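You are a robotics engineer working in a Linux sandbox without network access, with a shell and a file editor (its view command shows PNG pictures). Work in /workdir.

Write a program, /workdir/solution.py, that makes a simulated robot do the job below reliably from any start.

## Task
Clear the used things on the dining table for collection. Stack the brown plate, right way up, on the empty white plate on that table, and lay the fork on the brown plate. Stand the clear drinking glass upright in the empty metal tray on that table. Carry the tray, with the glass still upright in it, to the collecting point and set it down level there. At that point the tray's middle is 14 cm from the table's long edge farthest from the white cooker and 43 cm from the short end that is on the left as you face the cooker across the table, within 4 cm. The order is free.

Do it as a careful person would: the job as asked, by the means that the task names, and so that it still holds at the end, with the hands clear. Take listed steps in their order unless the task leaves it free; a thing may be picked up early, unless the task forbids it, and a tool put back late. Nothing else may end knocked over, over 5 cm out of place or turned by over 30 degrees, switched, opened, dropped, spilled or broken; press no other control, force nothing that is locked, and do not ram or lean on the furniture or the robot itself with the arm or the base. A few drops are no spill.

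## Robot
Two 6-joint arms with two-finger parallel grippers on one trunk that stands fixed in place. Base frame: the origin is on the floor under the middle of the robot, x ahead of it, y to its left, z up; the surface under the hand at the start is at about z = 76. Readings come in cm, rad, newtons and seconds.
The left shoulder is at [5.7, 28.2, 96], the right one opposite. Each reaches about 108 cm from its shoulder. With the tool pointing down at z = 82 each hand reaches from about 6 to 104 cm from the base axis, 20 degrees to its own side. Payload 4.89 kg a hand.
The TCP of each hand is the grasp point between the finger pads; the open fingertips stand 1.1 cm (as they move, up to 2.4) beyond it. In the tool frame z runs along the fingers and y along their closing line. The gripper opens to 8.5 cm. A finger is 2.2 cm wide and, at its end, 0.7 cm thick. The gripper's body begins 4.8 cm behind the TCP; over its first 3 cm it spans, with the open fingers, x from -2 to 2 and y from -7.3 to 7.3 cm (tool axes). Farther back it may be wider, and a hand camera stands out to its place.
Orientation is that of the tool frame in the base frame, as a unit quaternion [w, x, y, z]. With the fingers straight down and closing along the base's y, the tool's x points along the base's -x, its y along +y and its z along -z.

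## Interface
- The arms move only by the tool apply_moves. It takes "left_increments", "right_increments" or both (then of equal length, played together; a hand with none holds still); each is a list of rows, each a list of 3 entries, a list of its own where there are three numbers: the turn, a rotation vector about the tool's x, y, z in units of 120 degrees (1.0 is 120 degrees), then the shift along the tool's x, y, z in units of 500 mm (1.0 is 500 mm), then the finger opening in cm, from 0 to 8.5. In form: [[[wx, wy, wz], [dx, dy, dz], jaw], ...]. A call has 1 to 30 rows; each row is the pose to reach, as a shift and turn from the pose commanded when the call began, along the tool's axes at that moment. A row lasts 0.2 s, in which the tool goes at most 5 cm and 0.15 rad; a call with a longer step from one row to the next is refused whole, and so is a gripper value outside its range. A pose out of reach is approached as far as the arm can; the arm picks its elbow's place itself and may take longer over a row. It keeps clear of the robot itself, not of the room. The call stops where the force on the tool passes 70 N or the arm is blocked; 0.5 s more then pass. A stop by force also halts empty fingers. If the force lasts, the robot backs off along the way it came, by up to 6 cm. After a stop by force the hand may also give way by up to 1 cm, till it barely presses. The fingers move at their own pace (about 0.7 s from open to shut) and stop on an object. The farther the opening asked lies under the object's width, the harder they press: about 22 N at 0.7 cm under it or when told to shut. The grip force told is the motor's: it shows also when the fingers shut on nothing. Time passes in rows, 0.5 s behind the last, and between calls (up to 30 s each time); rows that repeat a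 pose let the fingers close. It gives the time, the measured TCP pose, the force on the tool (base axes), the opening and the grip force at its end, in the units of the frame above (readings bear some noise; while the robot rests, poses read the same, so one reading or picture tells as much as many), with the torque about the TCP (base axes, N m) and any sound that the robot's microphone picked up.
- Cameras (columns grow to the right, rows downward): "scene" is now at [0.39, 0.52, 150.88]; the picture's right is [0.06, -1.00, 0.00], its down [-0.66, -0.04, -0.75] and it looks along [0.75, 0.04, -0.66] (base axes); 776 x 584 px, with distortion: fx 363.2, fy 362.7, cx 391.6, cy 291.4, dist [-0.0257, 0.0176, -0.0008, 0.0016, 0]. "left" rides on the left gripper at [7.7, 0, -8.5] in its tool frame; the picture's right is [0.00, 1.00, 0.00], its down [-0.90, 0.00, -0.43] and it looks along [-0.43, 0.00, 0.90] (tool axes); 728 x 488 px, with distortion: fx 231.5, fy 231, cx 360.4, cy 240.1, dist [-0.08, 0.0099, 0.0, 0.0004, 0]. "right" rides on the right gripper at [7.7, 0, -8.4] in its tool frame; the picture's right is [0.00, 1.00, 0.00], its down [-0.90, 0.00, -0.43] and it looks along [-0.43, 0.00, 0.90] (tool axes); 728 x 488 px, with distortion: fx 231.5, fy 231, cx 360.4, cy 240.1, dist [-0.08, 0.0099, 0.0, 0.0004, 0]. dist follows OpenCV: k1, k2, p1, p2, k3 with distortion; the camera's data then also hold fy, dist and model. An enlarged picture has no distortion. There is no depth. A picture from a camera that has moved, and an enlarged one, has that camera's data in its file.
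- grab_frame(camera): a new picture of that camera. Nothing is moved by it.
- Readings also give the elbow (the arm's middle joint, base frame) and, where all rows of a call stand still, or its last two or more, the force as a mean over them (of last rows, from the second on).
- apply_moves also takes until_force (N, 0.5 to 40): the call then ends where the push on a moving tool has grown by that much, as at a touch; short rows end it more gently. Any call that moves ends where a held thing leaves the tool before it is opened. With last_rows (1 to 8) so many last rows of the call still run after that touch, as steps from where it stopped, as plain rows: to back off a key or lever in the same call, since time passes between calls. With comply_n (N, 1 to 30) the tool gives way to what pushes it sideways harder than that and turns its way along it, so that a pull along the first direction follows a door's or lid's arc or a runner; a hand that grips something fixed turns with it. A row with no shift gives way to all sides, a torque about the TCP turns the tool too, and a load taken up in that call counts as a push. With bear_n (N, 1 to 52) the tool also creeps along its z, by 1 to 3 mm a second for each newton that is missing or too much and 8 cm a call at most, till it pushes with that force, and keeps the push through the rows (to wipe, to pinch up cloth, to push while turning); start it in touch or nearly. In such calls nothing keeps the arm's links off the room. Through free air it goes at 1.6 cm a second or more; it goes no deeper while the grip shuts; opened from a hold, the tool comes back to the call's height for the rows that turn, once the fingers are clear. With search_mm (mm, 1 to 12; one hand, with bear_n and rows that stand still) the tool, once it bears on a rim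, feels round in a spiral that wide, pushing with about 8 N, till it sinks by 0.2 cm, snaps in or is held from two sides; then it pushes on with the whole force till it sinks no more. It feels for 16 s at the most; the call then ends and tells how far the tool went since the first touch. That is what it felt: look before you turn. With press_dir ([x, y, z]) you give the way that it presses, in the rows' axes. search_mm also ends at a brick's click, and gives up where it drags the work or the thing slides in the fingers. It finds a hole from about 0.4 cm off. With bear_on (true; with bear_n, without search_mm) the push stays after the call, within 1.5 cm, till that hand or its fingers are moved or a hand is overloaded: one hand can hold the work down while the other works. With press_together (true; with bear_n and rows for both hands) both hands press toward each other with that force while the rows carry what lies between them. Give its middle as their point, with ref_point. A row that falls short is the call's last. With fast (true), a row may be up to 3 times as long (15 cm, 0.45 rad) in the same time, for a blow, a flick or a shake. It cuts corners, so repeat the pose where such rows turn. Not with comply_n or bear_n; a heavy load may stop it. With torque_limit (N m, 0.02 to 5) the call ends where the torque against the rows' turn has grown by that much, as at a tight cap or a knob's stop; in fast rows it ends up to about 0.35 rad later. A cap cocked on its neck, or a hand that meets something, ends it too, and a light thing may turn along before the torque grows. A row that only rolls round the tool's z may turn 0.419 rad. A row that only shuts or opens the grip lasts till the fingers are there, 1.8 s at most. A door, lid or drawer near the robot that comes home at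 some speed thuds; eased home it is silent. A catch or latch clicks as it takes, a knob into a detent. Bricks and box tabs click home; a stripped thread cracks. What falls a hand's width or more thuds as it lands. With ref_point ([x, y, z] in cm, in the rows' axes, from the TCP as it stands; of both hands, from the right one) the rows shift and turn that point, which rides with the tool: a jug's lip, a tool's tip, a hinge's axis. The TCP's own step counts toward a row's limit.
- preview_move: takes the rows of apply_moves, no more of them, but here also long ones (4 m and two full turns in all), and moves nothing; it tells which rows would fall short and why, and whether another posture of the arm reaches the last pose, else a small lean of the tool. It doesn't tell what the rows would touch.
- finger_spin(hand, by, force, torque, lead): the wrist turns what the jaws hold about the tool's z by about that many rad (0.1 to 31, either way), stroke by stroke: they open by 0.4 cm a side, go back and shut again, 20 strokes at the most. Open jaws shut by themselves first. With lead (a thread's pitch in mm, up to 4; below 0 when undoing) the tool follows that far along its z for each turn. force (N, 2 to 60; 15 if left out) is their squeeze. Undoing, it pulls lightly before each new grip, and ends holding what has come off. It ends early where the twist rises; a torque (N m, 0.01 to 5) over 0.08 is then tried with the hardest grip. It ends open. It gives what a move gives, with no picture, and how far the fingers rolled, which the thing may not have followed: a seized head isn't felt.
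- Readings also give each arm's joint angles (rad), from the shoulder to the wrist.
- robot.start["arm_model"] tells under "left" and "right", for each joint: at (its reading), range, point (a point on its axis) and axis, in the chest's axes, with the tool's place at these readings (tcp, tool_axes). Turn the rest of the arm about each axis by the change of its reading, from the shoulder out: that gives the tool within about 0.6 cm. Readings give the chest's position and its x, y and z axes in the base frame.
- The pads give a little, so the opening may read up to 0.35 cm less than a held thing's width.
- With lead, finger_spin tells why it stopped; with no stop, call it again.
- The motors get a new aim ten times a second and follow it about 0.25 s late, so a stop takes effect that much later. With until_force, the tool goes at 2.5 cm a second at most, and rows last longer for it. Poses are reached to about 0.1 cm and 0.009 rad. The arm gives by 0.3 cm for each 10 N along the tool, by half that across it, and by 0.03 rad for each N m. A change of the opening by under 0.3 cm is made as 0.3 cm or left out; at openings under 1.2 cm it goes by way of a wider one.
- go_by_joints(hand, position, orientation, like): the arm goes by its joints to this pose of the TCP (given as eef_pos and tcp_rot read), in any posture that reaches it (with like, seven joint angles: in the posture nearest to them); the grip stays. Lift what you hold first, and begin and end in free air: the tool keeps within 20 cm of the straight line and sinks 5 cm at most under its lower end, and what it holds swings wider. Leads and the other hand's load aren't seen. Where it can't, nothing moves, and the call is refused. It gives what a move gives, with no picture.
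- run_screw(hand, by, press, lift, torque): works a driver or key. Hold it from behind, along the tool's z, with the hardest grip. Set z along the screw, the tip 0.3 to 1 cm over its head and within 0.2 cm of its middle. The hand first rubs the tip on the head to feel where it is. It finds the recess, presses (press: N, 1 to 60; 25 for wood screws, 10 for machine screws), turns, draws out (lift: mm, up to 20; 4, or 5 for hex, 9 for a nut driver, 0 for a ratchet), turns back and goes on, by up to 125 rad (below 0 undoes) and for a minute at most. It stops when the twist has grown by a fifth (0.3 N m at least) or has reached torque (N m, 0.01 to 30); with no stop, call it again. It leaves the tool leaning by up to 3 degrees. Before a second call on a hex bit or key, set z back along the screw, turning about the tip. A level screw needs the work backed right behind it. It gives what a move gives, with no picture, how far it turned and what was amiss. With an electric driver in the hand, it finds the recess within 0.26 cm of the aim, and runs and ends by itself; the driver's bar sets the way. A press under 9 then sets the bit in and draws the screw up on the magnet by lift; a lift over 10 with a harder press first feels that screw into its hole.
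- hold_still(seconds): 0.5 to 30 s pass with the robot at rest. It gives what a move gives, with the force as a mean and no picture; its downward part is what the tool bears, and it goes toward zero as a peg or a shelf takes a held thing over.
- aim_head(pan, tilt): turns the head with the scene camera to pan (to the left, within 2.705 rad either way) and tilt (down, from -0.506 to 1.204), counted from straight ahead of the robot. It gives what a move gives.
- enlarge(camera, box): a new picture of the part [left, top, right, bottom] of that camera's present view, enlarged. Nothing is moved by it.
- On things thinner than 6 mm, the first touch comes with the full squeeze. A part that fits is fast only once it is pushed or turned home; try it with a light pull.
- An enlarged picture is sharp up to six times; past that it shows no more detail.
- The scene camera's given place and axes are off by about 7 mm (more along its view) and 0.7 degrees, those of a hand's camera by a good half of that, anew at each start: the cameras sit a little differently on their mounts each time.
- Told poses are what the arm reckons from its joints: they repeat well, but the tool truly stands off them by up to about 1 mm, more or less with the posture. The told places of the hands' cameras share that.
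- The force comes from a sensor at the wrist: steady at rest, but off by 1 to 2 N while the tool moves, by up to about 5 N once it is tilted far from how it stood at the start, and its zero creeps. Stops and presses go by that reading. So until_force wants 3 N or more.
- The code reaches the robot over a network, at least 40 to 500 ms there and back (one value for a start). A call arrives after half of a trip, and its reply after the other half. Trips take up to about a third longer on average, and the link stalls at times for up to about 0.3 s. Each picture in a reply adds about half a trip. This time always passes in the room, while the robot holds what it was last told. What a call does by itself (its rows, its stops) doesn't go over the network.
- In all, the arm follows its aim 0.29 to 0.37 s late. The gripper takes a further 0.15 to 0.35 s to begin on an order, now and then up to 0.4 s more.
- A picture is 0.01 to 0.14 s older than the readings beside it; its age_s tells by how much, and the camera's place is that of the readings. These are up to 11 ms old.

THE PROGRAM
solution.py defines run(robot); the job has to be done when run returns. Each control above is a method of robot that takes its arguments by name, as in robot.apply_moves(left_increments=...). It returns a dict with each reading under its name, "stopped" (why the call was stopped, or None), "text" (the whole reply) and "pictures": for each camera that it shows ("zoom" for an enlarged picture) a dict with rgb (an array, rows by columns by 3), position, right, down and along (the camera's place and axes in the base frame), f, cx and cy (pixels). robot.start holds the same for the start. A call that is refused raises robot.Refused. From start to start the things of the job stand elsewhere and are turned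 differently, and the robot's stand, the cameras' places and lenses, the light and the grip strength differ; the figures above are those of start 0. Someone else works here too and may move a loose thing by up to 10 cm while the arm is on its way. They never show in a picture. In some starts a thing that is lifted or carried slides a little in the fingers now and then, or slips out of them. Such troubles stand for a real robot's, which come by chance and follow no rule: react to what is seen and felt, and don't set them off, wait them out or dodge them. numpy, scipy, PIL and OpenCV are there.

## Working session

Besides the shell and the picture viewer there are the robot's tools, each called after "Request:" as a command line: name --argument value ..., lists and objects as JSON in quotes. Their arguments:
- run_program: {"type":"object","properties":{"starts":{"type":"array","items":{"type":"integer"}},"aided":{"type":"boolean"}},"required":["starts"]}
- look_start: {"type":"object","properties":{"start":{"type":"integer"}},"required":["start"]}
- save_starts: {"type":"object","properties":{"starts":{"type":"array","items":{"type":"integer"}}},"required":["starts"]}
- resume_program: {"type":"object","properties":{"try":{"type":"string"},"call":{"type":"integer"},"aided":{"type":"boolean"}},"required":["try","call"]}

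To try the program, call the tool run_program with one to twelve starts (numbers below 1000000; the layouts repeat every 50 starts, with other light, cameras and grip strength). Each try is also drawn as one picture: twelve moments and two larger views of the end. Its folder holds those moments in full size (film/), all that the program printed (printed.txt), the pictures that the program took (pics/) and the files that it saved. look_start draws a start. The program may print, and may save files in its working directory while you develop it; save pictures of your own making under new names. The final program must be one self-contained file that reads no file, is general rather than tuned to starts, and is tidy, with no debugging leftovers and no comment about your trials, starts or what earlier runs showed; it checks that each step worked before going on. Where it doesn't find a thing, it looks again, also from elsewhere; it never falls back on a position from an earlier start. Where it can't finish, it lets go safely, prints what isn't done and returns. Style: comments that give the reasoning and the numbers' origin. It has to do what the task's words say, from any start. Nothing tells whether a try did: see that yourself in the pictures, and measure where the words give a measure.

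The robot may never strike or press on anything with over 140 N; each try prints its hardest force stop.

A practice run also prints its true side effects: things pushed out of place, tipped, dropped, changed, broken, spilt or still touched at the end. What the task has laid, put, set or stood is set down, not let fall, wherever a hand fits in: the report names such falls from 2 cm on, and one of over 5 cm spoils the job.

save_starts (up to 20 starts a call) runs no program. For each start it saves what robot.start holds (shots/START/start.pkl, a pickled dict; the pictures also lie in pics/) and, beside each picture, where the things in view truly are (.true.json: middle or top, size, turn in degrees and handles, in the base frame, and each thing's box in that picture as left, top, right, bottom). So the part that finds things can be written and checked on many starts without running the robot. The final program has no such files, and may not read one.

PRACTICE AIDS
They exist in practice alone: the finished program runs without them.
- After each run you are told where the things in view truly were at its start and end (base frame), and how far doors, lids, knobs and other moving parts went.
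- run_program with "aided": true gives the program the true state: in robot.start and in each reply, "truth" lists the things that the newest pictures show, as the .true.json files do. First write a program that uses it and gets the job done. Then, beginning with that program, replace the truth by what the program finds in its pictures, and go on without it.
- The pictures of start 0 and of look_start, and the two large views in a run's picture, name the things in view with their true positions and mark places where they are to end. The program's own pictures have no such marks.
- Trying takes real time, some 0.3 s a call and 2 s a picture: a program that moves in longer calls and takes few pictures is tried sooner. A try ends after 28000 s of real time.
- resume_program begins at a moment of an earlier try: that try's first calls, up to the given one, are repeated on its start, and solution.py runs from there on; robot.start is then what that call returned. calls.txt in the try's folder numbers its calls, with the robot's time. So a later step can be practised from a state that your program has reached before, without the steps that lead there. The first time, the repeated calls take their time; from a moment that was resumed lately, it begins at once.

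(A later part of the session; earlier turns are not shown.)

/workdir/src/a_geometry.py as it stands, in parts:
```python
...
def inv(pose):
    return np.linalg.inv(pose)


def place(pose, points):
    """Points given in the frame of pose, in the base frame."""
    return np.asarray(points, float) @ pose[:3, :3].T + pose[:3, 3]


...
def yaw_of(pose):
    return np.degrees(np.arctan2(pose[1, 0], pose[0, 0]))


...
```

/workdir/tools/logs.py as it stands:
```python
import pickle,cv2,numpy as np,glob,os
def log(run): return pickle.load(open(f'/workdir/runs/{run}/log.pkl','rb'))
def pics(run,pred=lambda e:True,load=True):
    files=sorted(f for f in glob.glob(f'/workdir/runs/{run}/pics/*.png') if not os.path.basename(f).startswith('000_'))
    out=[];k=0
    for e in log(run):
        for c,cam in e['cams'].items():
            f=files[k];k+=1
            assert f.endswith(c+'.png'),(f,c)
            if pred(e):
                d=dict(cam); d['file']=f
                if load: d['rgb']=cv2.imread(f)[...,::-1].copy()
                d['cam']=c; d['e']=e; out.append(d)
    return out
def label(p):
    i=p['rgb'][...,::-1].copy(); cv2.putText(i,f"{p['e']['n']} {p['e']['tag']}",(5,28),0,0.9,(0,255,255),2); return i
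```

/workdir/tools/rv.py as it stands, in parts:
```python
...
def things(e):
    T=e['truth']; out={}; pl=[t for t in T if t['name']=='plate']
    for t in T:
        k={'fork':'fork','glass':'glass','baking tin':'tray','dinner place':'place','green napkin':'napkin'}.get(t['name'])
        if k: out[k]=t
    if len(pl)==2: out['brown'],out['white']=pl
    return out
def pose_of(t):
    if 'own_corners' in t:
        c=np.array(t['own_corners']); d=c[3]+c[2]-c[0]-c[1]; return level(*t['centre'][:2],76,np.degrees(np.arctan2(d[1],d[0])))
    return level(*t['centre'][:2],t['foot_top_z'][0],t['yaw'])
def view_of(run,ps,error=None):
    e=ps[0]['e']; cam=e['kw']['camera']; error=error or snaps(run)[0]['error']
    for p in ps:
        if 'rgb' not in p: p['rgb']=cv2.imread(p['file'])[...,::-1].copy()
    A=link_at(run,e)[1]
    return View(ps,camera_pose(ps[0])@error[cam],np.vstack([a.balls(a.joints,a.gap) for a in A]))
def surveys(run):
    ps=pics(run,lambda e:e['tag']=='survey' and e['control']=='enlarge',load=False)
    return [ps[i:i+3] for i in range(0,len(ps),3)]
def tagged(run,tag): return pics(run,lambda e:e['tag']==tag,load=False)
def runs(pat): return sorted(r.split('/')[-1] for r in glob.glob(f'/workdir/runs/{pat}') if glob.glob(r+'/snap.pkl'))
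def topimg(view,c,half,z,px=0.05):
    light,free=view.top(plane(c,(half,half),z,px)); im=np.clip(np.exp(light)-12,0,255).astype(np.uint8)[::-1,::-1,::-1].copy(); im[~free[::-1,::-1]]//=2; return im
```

```bash
cd /workdir && python3 - <<'E'
import sys,re; sys.path.insert(0,'tools')
from rv import *
for run in runs('03[3-6]*'):
    L=log(run)
    for i,e in enumerate(L):
        if e['tag']=='pull' and e['kw'].get('bear_on'):
            p=L[i+1]; side='left' if 'left_increments' in p['kw'] else 'right'; oth='right' if side=='left' else 'left'
            a,b=e['state'],p['state']
            Ta,Tb=things(e),things(p)
            w,x,y,z=a[side+'_tcp_rot']; R=Rotation.from_quat([x,y,z,w]).as_matrix()
            d=np.array(b[side+'_eef_pos'])-a[side+'_eef_pos']
            s=''
            if 'napkin' in Ta and 'tray' in Ta and 'napkin' in Tb and 'tray' in Tb:
                ca,cb=[np.array(T['napkin']['own_corners'][3]) for T in(Ta,Tb)]
                na=pose_of(Ta['napkin'])
                s=f"loc0 {np.round(place(inv(pose_of(Ta['tray'])),ca)[:2],1)} loc1 {np.round(place(inv(pose_of(Tb['tray'])),cb)[:2],1)} cmove {np.round((cb-ca)[:2],1)} askew {np.degrees(np.arctan2(d[1],d[0]))-45-yaw_of(na):.0f} tilt {Tb['tray'].get('tilt')}"
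            print(run[:3],run[-3:],p['n'],side[0],'lean %2.0f'%np.degrees(np.arccos(-R[2,2])),'went %.1f'%np.linalg.norm(d[:2]),'dir %.0f'%np.degrees(np.arctan2(d[1],d[0])),'gap',b[side+'_finger_gap'],'STOP' if p['stopped'] else '',np.round(b[side+'_force']).tolist(),s)
E
```

```text
034 201 119 l lean 31 went 3.4 dir 75 gap 0.32  [-7.0, -23.0, -5.0] loc0 [12.1  2.8] loc1 [13.2  2.5] cmove [0.2 2.4] askew 26 tilt 0
034 205 128 l lean 17 went 4.4 dir 71 gap 0.32  [-5.0, -18.0, -4.0] loc0 [10.8 -0.8] loc1 [13.2 -0.1] cmove [1.5 1.7] askew 14 tilt 0
034 217 75 l lean 31 went 3.4 dir 64 gap 0.33  [-9.0, -27.0, -4.0] loc0 [ 3.9 -7.7] loc1 [ 3.9 -8.6] cmove [1.3 2.1] askew 10 tilt 1
034 221 119 l lean 17 went 3.4 dir 75 gap 0.32  [-6.0, -20.0, -4.0] loc0 [11.9  0.7] loc1 [13.1  0.6] cmove [0.7 2. ] askew 25 tilt 0
034 222 66 l lean 31 went 3.4 dir 58 gap 0.32  [-12.0, -20.0, -5.0] loc0 [-0.9  7.5] loc1 [-1.   8.7] cmove [1.3 1.8] askew 10 tilt 1
034 223 57 l lean 43 went 4.5 dir 62 gap 0.28  [-1.0, 0.0, -2.0] loc0 [-3.2  7.6] loc1 [-3.2 11.6] cmove [0.4 0.3] askew 13 tilt 0
034 225 57 l lean 31 went 3.0 dir 75 gap 0.32  [-8.0, -29.0, -5.0] loc0 [-2.4  8.3] loc1 [-2.6  8.6] cmove [0.8 2.5] askew 24 tilt 1
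034 226 164 l lean 16 went 3.4 dir 73 gap 0.32  [-7.0, -24.0, -3.0] loc0 [-12.2  -0.3] loc1 [-13.1  -0.3] cmove [0.8 2.3] askew 18 tilt 0
034 227 90 l lean 17 went 3.6 dir 76 gap 0.33  [-6.0, -24.0, -4.0] loc0 [-6.8  7.4] loc1 [-6.9  8.6] cmove [0.7 2.2] askew 24 tilt 0
034 228 119 l lean 31 went 3.4 dir 73 gap 0.32  [-9.0, -24.0, -3.0] loc0 [11.9  2.6] loc1 [13.2  2.5] cmove [0.5 2. ] askew 23 tilt 0
035 230 57 l lean 31 went 3.2 dir 49 gap 0.33  [-15.0, -17.0, -3.0] loc0 [-0.2 -7.9] loc1 [-0.2 -8.7] cmove [1.6 1.8] askew -1 tilt 1
035 230 191 l lean 17 went 8.1 dir 70 gap 0.26  [-0.0, 1.0, 4.0] loc0 [  3.8 -14.5] loc1 [  3.7 -22.5] cmove [0. 0.] askew 25 tilt 1
035 234 119 l lean 31 went 3.4 dir 72 gap 0.32  [-8.0, -22.0, -4.0] loc0 [12.1  0.3] loc1 [13.2  0.4] cmove [1.2 2.1] askew 20 tilt 0
035 234 180 l lean 17 went 3.0 dir 81 gap 0.38  [-5.0, -30.0, -6.0] loc0 [-0.7  8.2] loc1 [-0.8  8.7] cmove [1.6 2.1] askew 21 tilt 1
035 235 57 l lean 31 went 3.3 dir 75 gap 0.32  [-7.0, -23.0, -3.0] loc0 [-3.4  7.7] loc1 [-3.6  8.7] cmove [0.7 2.2] askew 26 tilt 0
035 235 132 l lean 31 went 7.6 dir 71 gap 0.32  [-1.0, 0.0, -1.0] loc0 [-1.4 12.1] loc1 [-1.6 19.7] cmove [0. 0.] askew 23 tilt 0
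035 239 57 l lean 31 went 3.1 dir 58 gap 0.32  [-15.0, -24.0, -5.0] loc0 [-1.5  8. ] loc1 [-1.4  8.7] cmove [1.4 1.9] askew 12 tilt 0
035 240 66 l lean 31 went 4.7 dir 71 gap 0.27  [2.0, 1.0, 1.0] loc0 [-1.6  7.8] loc1 [-1.9 11.8] cmove [0.6 0.3] askew 24 tilt 0
036 211 99 l lean 17 went 3.6 dir 73 gap 0.27  [-6.0, -24.0, -4.0] loc0 [ 3.8 -7.5] loc1 [ 3.7 -8.7] cmove [0.6 2.2] askew 24 tilt 1
036 230 99 l lean 31 went 3.2 dir 57 gap 0.33  [-12.0, -19.0, -4.0] loc0 [-0.2 -7.8] loc1 [-0.3 -8.7] cmove [1.4 1.8] askew 6 tilt 1
036 242 99 l lean 31 went 3.3 dir 48 gap 0.33  [-15.0, -20.0, -5.0] loc0 [-0.1 -7.8] loc1 [-0.1 -8.7] cmove [1.7 1.6] askew -1 tilt 1
036 243 119 l lean 31 went 4.0 dir 72 gap 0.31  [-6.0, -17.0, -2.0] loc0 [11.1  1.5] loc1 [13.1  1.6] cmove [1.  1.7] askew 21 tilt 0
036 245 123 l lean 31 went 4.7 dir 68 gap 0.29  [-4.0, -11.0, -2.0] loc0 [ 4.7 -5.8] loc1 [ 4.9 -8.6] cmove [1.  1.7] askew 16 tilt 0
036 247 156 l lean 17 went 7.9 dir 70 gap 0.29  [-1.0, 0.0, -2.0] loc0 [ 2.6 -8.6] loc1 [  2.6 -16.5] cmove [0.1 0. ] askew 19 tilt 0
036 249 107 l lean  8 went 4.3 dir 89 gap 0.28  [-0.0, -0.0, -1.0] loc0 [-12.1   5.5] loc1 [-16.    4.9] cmove [0.7 0.4] askew 9 tilt 0
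036 283 119 l lean 31 went 3.3 dir 74 gap 0.31  [-6.0, -23.0, -6.0] loc0 [-3.   7.6] loc1 [-3.1  8.7] cmove [0.9 2.1] askew 25 tilt 0
036 283 162 l lean 17 went 3.3 dir 80 gap 0.31  [-3.0, -23.0, -6.0] loc0 [-4.1  7.6] loc1 [-4.3  8.6] cmove [0.6 2.1] askew 20 tilt 0
036 283 205 l lean 17 went 8.1 dir 76 gap 0.28  [-0.0, 0.0, -4.0] loc0 [-2.1 12.7] loc1 [-2.2 20.8] cmove [0. 0.] askew 21 tilt 0
```

```bash
cd /workdir && python3 - <<'E'
import sys,re; sys.path.insert(0,'tools')
from rv import *
for run in runs('03[3-6]*'):
    L=log(run)
    for i,e in enumerate(L):
        if e['tag']=='pull' and e['kw'].get('bear_on'):
            p=L[i+1]; side='left' if 'left_increments' in p['kw'] else 'right'; oth='right' if side=='left' else 'left'
            k=i+1
            while side+'_increments' in L[k+1]['kw']: k+=1
            out=[]
            for p in L[i+2:k+1]:
                a,b=e['state'],p['state']; Ta,Tb=things(e),things(p)
                d=np.array(b[side+'_eef_pos'])-a[side+'_eef_pos']
                s=''
                if 'napkin' in Tb and 'tray' in Tb:
                    ca,cb=[np.array(T['napkin']['own_corners'][3]) for T in(Ta,Tb)]
                    s=f"loc {np.round(place(inv(pose_of(Tb['tray'])),cb),1)} cmove {np.linalg.norm((cb-ca)[:2]):.1f} mid {np.linalg.norm(np.subtract(Tb['napkin']['centre'],Ta['napkin']['centre'])[:2]):.1f} tilt {Tb['tray'].get('tilt')}"
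                out.append(f"{p['n']} went {np.linalg.norm(d[:2]):.1f} gap {b[side+'_finger_gap']} {'STOP' if p['stopped'] else ''} F{np.linalg.norm(b[side+'_force'][:2]):.0f} pin {b[oth+'_force'][2]:.0f} {s}")
            print(run[:3],run[-3:],' || '.join(out))
E
```

```text
034 201 120 went 10.1 gap 0.32  F0 pin 44 loc [21.3  4.1  0.2] cmove 2.3 mid 4.2 tilt 1
034 205 129 went 11.0 gap 0.27  F0 pin 43 loc [23.2  1.2  4.7] cmove 2.3 mid 4.3 tilt 1
034 217 76 went 10.2 gap 0.33  F3 pin 44 loc [  4.3 -17.2   0.4] cmove 1.0 mid 2.6 tilt 1
034 221 120 went 9.6 gap 0.27  F1 pin 43 loc [21.1  1.1  1.6] cmove 0.7 mid 2.1 tilt 0
034 222 67 went 10.0 gap 0.32  F2 pin 46 loc [ 0.9 15.   0.8] cmove 3.0 mid 5.8 tilt 1
034 223 58 went 8.8 gap 0.28  F2 pin 43 loc [-3.1 16.   0.6] cmove 0.5 mid 2.2 tilt 0
034 225 58 went 9.7 gap 0.28  F1 pin 43 loc [-2.5 17.5  1.7] cmove 0.6 mid 3.3 tilt 1
034 226 165 went 10.0 gap 0.27  F0 pin 44 loc [-21.6   1.2   1.3] cmove 1.4 mid 4.0 tilt 0
034 227 91 went 10.2 gap 0.27  F1 pin 44 loc [-9.  15.   0.3] cmove 3.4 mid 5.3 tilt 1
034 228 120 went 9.9 gap 0.32  F2 pin 44 loc [20.8  3.1  0.6] cmove 1.3 mid 4.0 tilt 1
035 230 58 went 9.8 gap 0.26  F2 pin 46 loc [ -1.2 -17.1   0.3] cmove 1.0 mid 2.3 tilt 1
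035 230 
035 234 120 went 5.6 gap 0.32 STOP F17 pin 44 loc [13.1  0.5  0.7] cmove 4.7 mid 5.4 tilt 1 || 121 went 0.7 gap 0.28  F2 pin 46 loc [11.8 -0.2  0.6] cmove 1.1 mid 5.0 tilt 1
035 234 181 went 6.3 gap 0.28 STOP F1 pin 44 loc [-0.2 15.9  2.6] cmove 1.4 mid 3.6 tilt 1
035 235 58 went 7.5 gap 0.27 STOP F1 pin 2 loc [-1.1 12.3  0.6] cmove 3.6 mid 5.7 tilt 1
035 235 
035 239 58 went 9.9 gap 0.32  F3 pin 46 loc [-3.4 16.8  0.6] cmove 2.2 mid 3.8 tilt 0
035 240 67 went 9.0 gap 0.27  F3 pin 44 loc [-2.2 16.2  0.6] cmove 0.7 mid 2.2 tilt 0
036 211 100 went 10.1 gap 0.27  F1 pin 44 loc [  4.  -17.4   1.7] cmove 0.6 mid 2.6 tilt 1
036 230 100 went 9.7 gap 0.26  F2 pin 46 loc [  1.  -16.6   0.5] cmove 1.7 mid 3.8 tilt 1
036 242 100 went 10.1 gap 0.29  F2 pin 46 loc [  0.8 -17.2  -0.2] cmove 1.0 mid 3.6 tilt 1
036 243 120 went 10.3 gap 0.31  F2 pin 44 loc [21.6  3.   1.6] cmove 1.9 mid 2.9 tilt 1
036 245 124 went 10.9 gap 0.29  F2 pin 44 loc [  3.  -16.3   0.6] cmove 1.5 mid 2.6 tilt 1
036 247 
036 249 108 went 8.6 gap 0.28  F1 pin 44 loc [-20.2   4.9   0.6] cmove 0.8 mid 2.3 tilt 1
036 283 120 went 6.0 gap 0.31 STOP F22 pin 42 loc [-3.1  8.7  0.8] cmove 4.9 mid 5.7 tilt 1 || 121 went 0.8 gap 0.28  F1 pin 46 loc [-2.5  6.8  0.6] cmove 1.7 mid 5.3 tilt 1
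036 283 163 went 6.2 gap 0.31 STOP F24 pin 42 loc [-4.4  8.8  0.9] cmove 5.0 mid 5.8 tilt 2 || 164 went 0.9 gap 0.28  F1 pin 44 loc [-3.8  9.2  1.9] cmove 0.9 mid 5.5 tilt 1
036 283 
```

```bash
cd /workdir && python3 - <<'E'
import sys,re; sys.path.insert(0,'tools')
from rv import *
for run,a,b in(('036_start233',76,84),('036_start283',76,84),('035_start240',0,0),('036_start230',0,0)):
    L=log(run)
    if not a:
        N=open(f'runs/{run}/notes.txt').read().splitlines(); a=[int(re.match(r'\[(\d+)',l)[1]) for l in N if 'PLAN seat' in l][0]+3; b=a+8
    print(run)
    for e in L[a:b]:
        T=things(e) if 'truth' in e else {}
        if 'tray' in T and 'napkin' in T:
            t=T['tray']; print(' ',e['n'],e['tag'],e['kw'],t['centre'],t['yaw'],t.get('tilt'),t['foot_top_z'],'nap',T['napkin']['centre'],T['napkin']['own_corners'][3],e['state']['right_eef_pos'],e['state']['right_force'])
print(T['napkin'])
E
```

```text
036_start233
  77 take {'right_increments': 12, 'until_force': 6} [75.6, -24.0, 78.3] 106.0 0 [76.0, 80.6] nap [70.2, -48.1, 76.1] [80.3, -34.8, 76.6] [66.91, -26.54, 79.74] [-0.7, 0.2, 0.2]
  78 take {'right_increments': 5} [75.8, -23.9, 78.3] 107.0 0 [76.0, 80.6] nap [70.2, -48.1, 76.1] [80.3, -34.8, 76.6] [66.91, -26.54, 79.71] [-1.0, 0.4, 0.1]
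  79 None {'right_increments': 4} [75.8, -23.9, 79.3] 107.0 1 [76.9, 81.8] nap [70.2, -48.1, 76.1] [80.0, -35.3, 77.6] [66.88, -26.53, 80.87] [-1.1, 0.4, -2.2]
  80 carry {'right_increments': 1} [75.8, -24.0, 79.5] 107.0 0 [77.2, 81.7] nap [70.2, -48.1, 76.1] [80.0, -35.3, 77.7] [66.91, -26.54, 80.9] [-1.0, 0.5, -2.4]
  81 carry {'right_increments': 11} [85.8, -27.8, 79.5] 147.0 1 [77.1, 82.0] nap [71.8, -47.7, 76.1] [83.6, -36.5, 77.8] [80.73, -35.56, 81.01] [-1.2, 0.7, -2.5]
  82 set_down {'right_increments': 1, 'until_force': 4} [85.6, -27.8, 79.7] 148.0 0 [77.4, 82.1] nap [71.8, -47.7, 76.1] [83.4, -36.5, 78.0] [80.63, -35.61, 81.22] [-0.3, 0.7, -2.4]
  83 set_down {'right_increments': 17, 'until_force': 4} [85.7, -27.8, 78.5] 148.0 0 [76.1, 80.8] nap [71.8, -47.6, 76.1] [83.8, -36.0, 76.7] [80.69, -35.64, 79.92] [-0.3, 0.3, -2.2]
  84 let_go {'right_increments': 5} [85.6, -27.9, 78.2] 148.0 0 [76.0, 80.5] nap [71.8, -47.6, 76.1] [83.9, -35.9, 76.5] [80.69, -35.65, 79.97] [-0.8, 0.3, 0.3]
036_start283
  77 carry {'right_increments': 1} [75.8, -23.9, 79.5] 107.0 0 [77.2, 81.8] nap [70.2, -48.2, 76.1] [79.9, -35.4, 77.8] [66.95, -26.58, 80.86] [0.2, 0.2, -1.5]
  78 carry {'right_increments': 14} [80.9, -26.5, 79.7] 162.0 1 [77.2, 82.1] nap [70.7, -47.8, 76.1] [81.3, -35.4, 77.9] [78.06, -35.25, 80.94] [0.4, -0.1, -1.6]
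  79 set_down {'right_increments': 1, 'until_force': 4} [80.9, -26.4, 79.8] 162.0 1 [77.4, 82.3] nap [70.7, -47.8, 76.1] [81.2, -35.3, 78.1] [78.04, -35.16, 81.2] [0.7, 0.2, -1.4]
  80 set_down {'right_increments': 17, 'until_force': 4} [81.0, -26.5, 78.4] 162.0 0 [76.0, 80.7] nap [70.7, -47.7, 76.1] [81.3, -34.7, 76.6] [78.08, -35.2, 79.73] [0.4, -0.3, -0.6]
  81 let_go {'right_increments': 5} [80.9, -26.5, 78.3] 162.0 0 [76.0, 80.6] nap [70.7, -47.7, 76.1] [81.3, -34.7, 76.6] [78.0, -35.21, 79.74] [0.3, -0.4, 1.1]
  82 let_go {'right_increments': 9} [80.9, -26.5, 78.3] 162.0 0 [76.0, 80.6] nap [70.7, -47.7, 76.1] [81.3, -34.7, 76.6] [77.87, -35.87, 84.7] [0.5, 0.2, 0.5]
  83 None {'right_increments': 5} [80.9, -26.5, 78.3] 162.0 0 [76.0, 80.6] nap [70.7, -47.7, 76.1] [81.3, -34.7, 76.6] [77.85, -35.81, 91.69] [0.1, 0.4, 0.3]
  84 travel {'right_increments': 9} [80.9, -26.5, 78.3] 162.0 0 [76.0, 80.6] nap [70.7, -47.7, 76.1] [81.3, -34.7, 76.6] [57.96, -46.03, 111.94] [0.6, -0.5, -0.1]
035_start240
  41 take {'right_increments': 12, 'until_force': 6} [75.8, -29.2, 78.3] 108.0 0 [76.0, 80.6] nap [70.2, -48.1, 76.1] [80.3, -34.8, 76.6] [67.06, -31.84, 79.69] [0.2, 0.0, 0.0]
  42 take {'right_increments': 5} [75.8, -29.2, 78.3] 108.0 0 [76.0, 80.6] nap [70.2, -48.1, 76.1] [80.3, -34.8, 76.6] [67.06, -31.85, 79.67] [0.2, -0.2, -0.3]
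  43 None {'right_increments': 4} [76.0, -29.2, 79.6] 108.0 0 [77.3, 81.9] nap [70.2, -48.2, 76.1] [79.9, -35.4, 77.8] [67.19, -31.87, 80.92] [0.2, -0.1, -2.6]
  44 carry {'right_increments': 1} [75.8, -29.0, 79.5] 109.0 0 [77.2, 81.8] nap [70.2, -48.1, 76.1] [79.9, -35.4, 77.7] [67.07, -31.76, 80.87] [0.8, -0.5, -2.7]
  45 carry {'right_increments': 13} [83.6, -26.7, 79.6] 162.0 0 [77.3, 81.9] nap [71.5, -47.1, 76.1] [82.5, -35.1, 77.8] [80.59, -35.29, 80.94] [-0.6, -0.4, -2.8]
  46 set_down {'right_increments': 1, 'until_force': 4} [83.5, -26.6, 79.8] 162.0 0 [77.4, 82.2] nap [71.5, -47.1, 76.1] [82.5, -35.0, 78.0] [80.6, -35.27, 81.16] [0.1, 0.5, -3.3]
  47 set_down {'right_increments': 11, 'until_force': 4} [83.6, -26.7, 78.8] 162.0 0 [76.4, 81.2] nap [71.5, -47.0, 76.1] [82.6, -34.6, 77.0] [80.65, -35.36, 80.19] [0.6, -0.3, -2.9]
  48 let_go {'right_increments': 5} [83.5, -26.8, 78.3] 162.0 0 [76.0, 80.6] nap [71.5, -47.0, 76.1] [82.7, -34.5, 76.6] [80.64, -35.36, 80.19] [0.2, -0.4, -1.1]
036_start230
  74 take {'right_increments': 13, 'until_force': 6} [68.9, -29.5, 78.3] -7.0 0 [76.0, 80.6] nap [65.2, -43.1, 76.1] [75.3, -29.8, 76.6] [67.58, -38.7, 79.7] [-0.6, 0.1, 0.7]
  75 take {'right_increments': 5} [68.9, -29.5, 78.3] -7.0 0 [76.1, 80.6] nap [65.2, -43.1, 76.1] [75.3, -29.8, 76.6] [67.58, -38.69, 79.68] [-1.0, 0.2, 0.6]
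  76 None {'right_increments': 4} [68.9, -29.6, 79.6] -7.0 0 [77.3, 81.9] nap [65.2, -43.2, 76.1] [74.9, -30.5, 77.8] [67.59, -38.7, 80.96] [-0.5, 0.2, -2.4]
  77 carry {'right_increments': 1} [69.0, -29.6, 79.5] -7.0 0 [77.2, 81.9] nap [65.2, -43.1, 76.1] [74.9, -30.4, 77.7] [67.62, -38.73, 80.83] [-0.9, 0.6, -2.2]
  78 carry {'right_increments': 8} [80.2, -23.0, 79.6] -32.0 0 [77.3, 81.9] nap [65.3, -42.9, 76.1] [75.4, -30.0, 77.8] [75.09, -30.71, 80.9] [0.0, -0.5, -2.8]
  79 set_down {'right_increments': 1, 'until_force': 4} [80.1, -22.9, 79.9] -32.0 0 [77.5, 82.2] nap [65.3, -42.9, 76.1] [75.3, -30.0, 78.1] [75.06, -30.66, 81.25] [-0.5, -0.5, -2.4]
  80 set_down {'right_increments': 18, 'until_force': 4} [80.1, -22.9, 78.3] -32.0 0 [76.0, 80.5] nap [65.3, -42.9, 76.1] [75.5, -29.6, 76.4] [75.1, -30.68, 79.59] [-0.3, 0.1, -1.1]
  81 let_go {'right_increments': 5} [80.1, -22.9, 78.2] -32.0 0 [76.0, 80.5] nap [65.3, -42.9, 76.1] [75.5, -29.6, 76.5] [75.1, -30.68, 79.61] [-0.1, -0.1, 0.7]
{'name': 'green napkin', 'centre': [65.3, -42.9, 76.1], 'corners': [[78.4, -53.3, 76.1], [75.5, -29.6, 76.5], [51.5, -32.2, 76.1], [54.4, -56.0, 76.1]], 'top_z': 76.5, 'own_corners': [[51.5, -32.2, 76.1], [54.4, -56.0, 76.1], [78.4, -53.3, 76.1], [75.5, -29.6, 76.5]], 'lies_open': 1.0}
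```

```bash
cd /workdir && cat tools/sheet.py; python3 - <<'E'
import sys,re; sys.path.insert(0,'tools')
from rv import *
run='036_start245'
sv=surveys(run)[-1]; v=view_of(run,sv)
ims=[topimg(v,(82,9.8),12,79)]
for p in tagged(run,'search:left')+tagged(run,'search:right'):
    ims.append(topimg(view_of(run,[p]),(82,9.8),12,79))
print(len(ims), things(sv[0]['e'])['glass'])
ims=ims[:6]
cv2.imwrite('view/a.png',np.vstack([np.hstack(ims[:3]),np.hstack(ims[3:6])]))
E
```

```text
import sys,cv2,numpy as np
def sheet(ims,cols,out,scale=1.0):
    ims=[cv2.resize(i,None,fx=scale,fy=scale,interpolation=cv2.INTER_AREA) if scale!=1 else i for i in ims]
    h=max(i.shape[0] for i in ims); w=max(i.shape[1] for i in ims)
    rows=(len(ims)+cols-1)//cols
    S=np.zeros((rows*h,cols*w,3),np.uint8)
    for k,i in enumerate(ims):
        S[k//cols*h:k//cols*h+i.shape[0],k%cols*w:k%cols*w+i.shape[1]]=i
    cv2.imwrite(out,S)
7 {'name': 'glass', 'centre': [82.0, 9.8, 79.0], 'size': [6.8, 6.5, 9.5], 'yaw': -86.0, 'tilt': 84, 'foot_top_z': [75.3, 82.7]}
```

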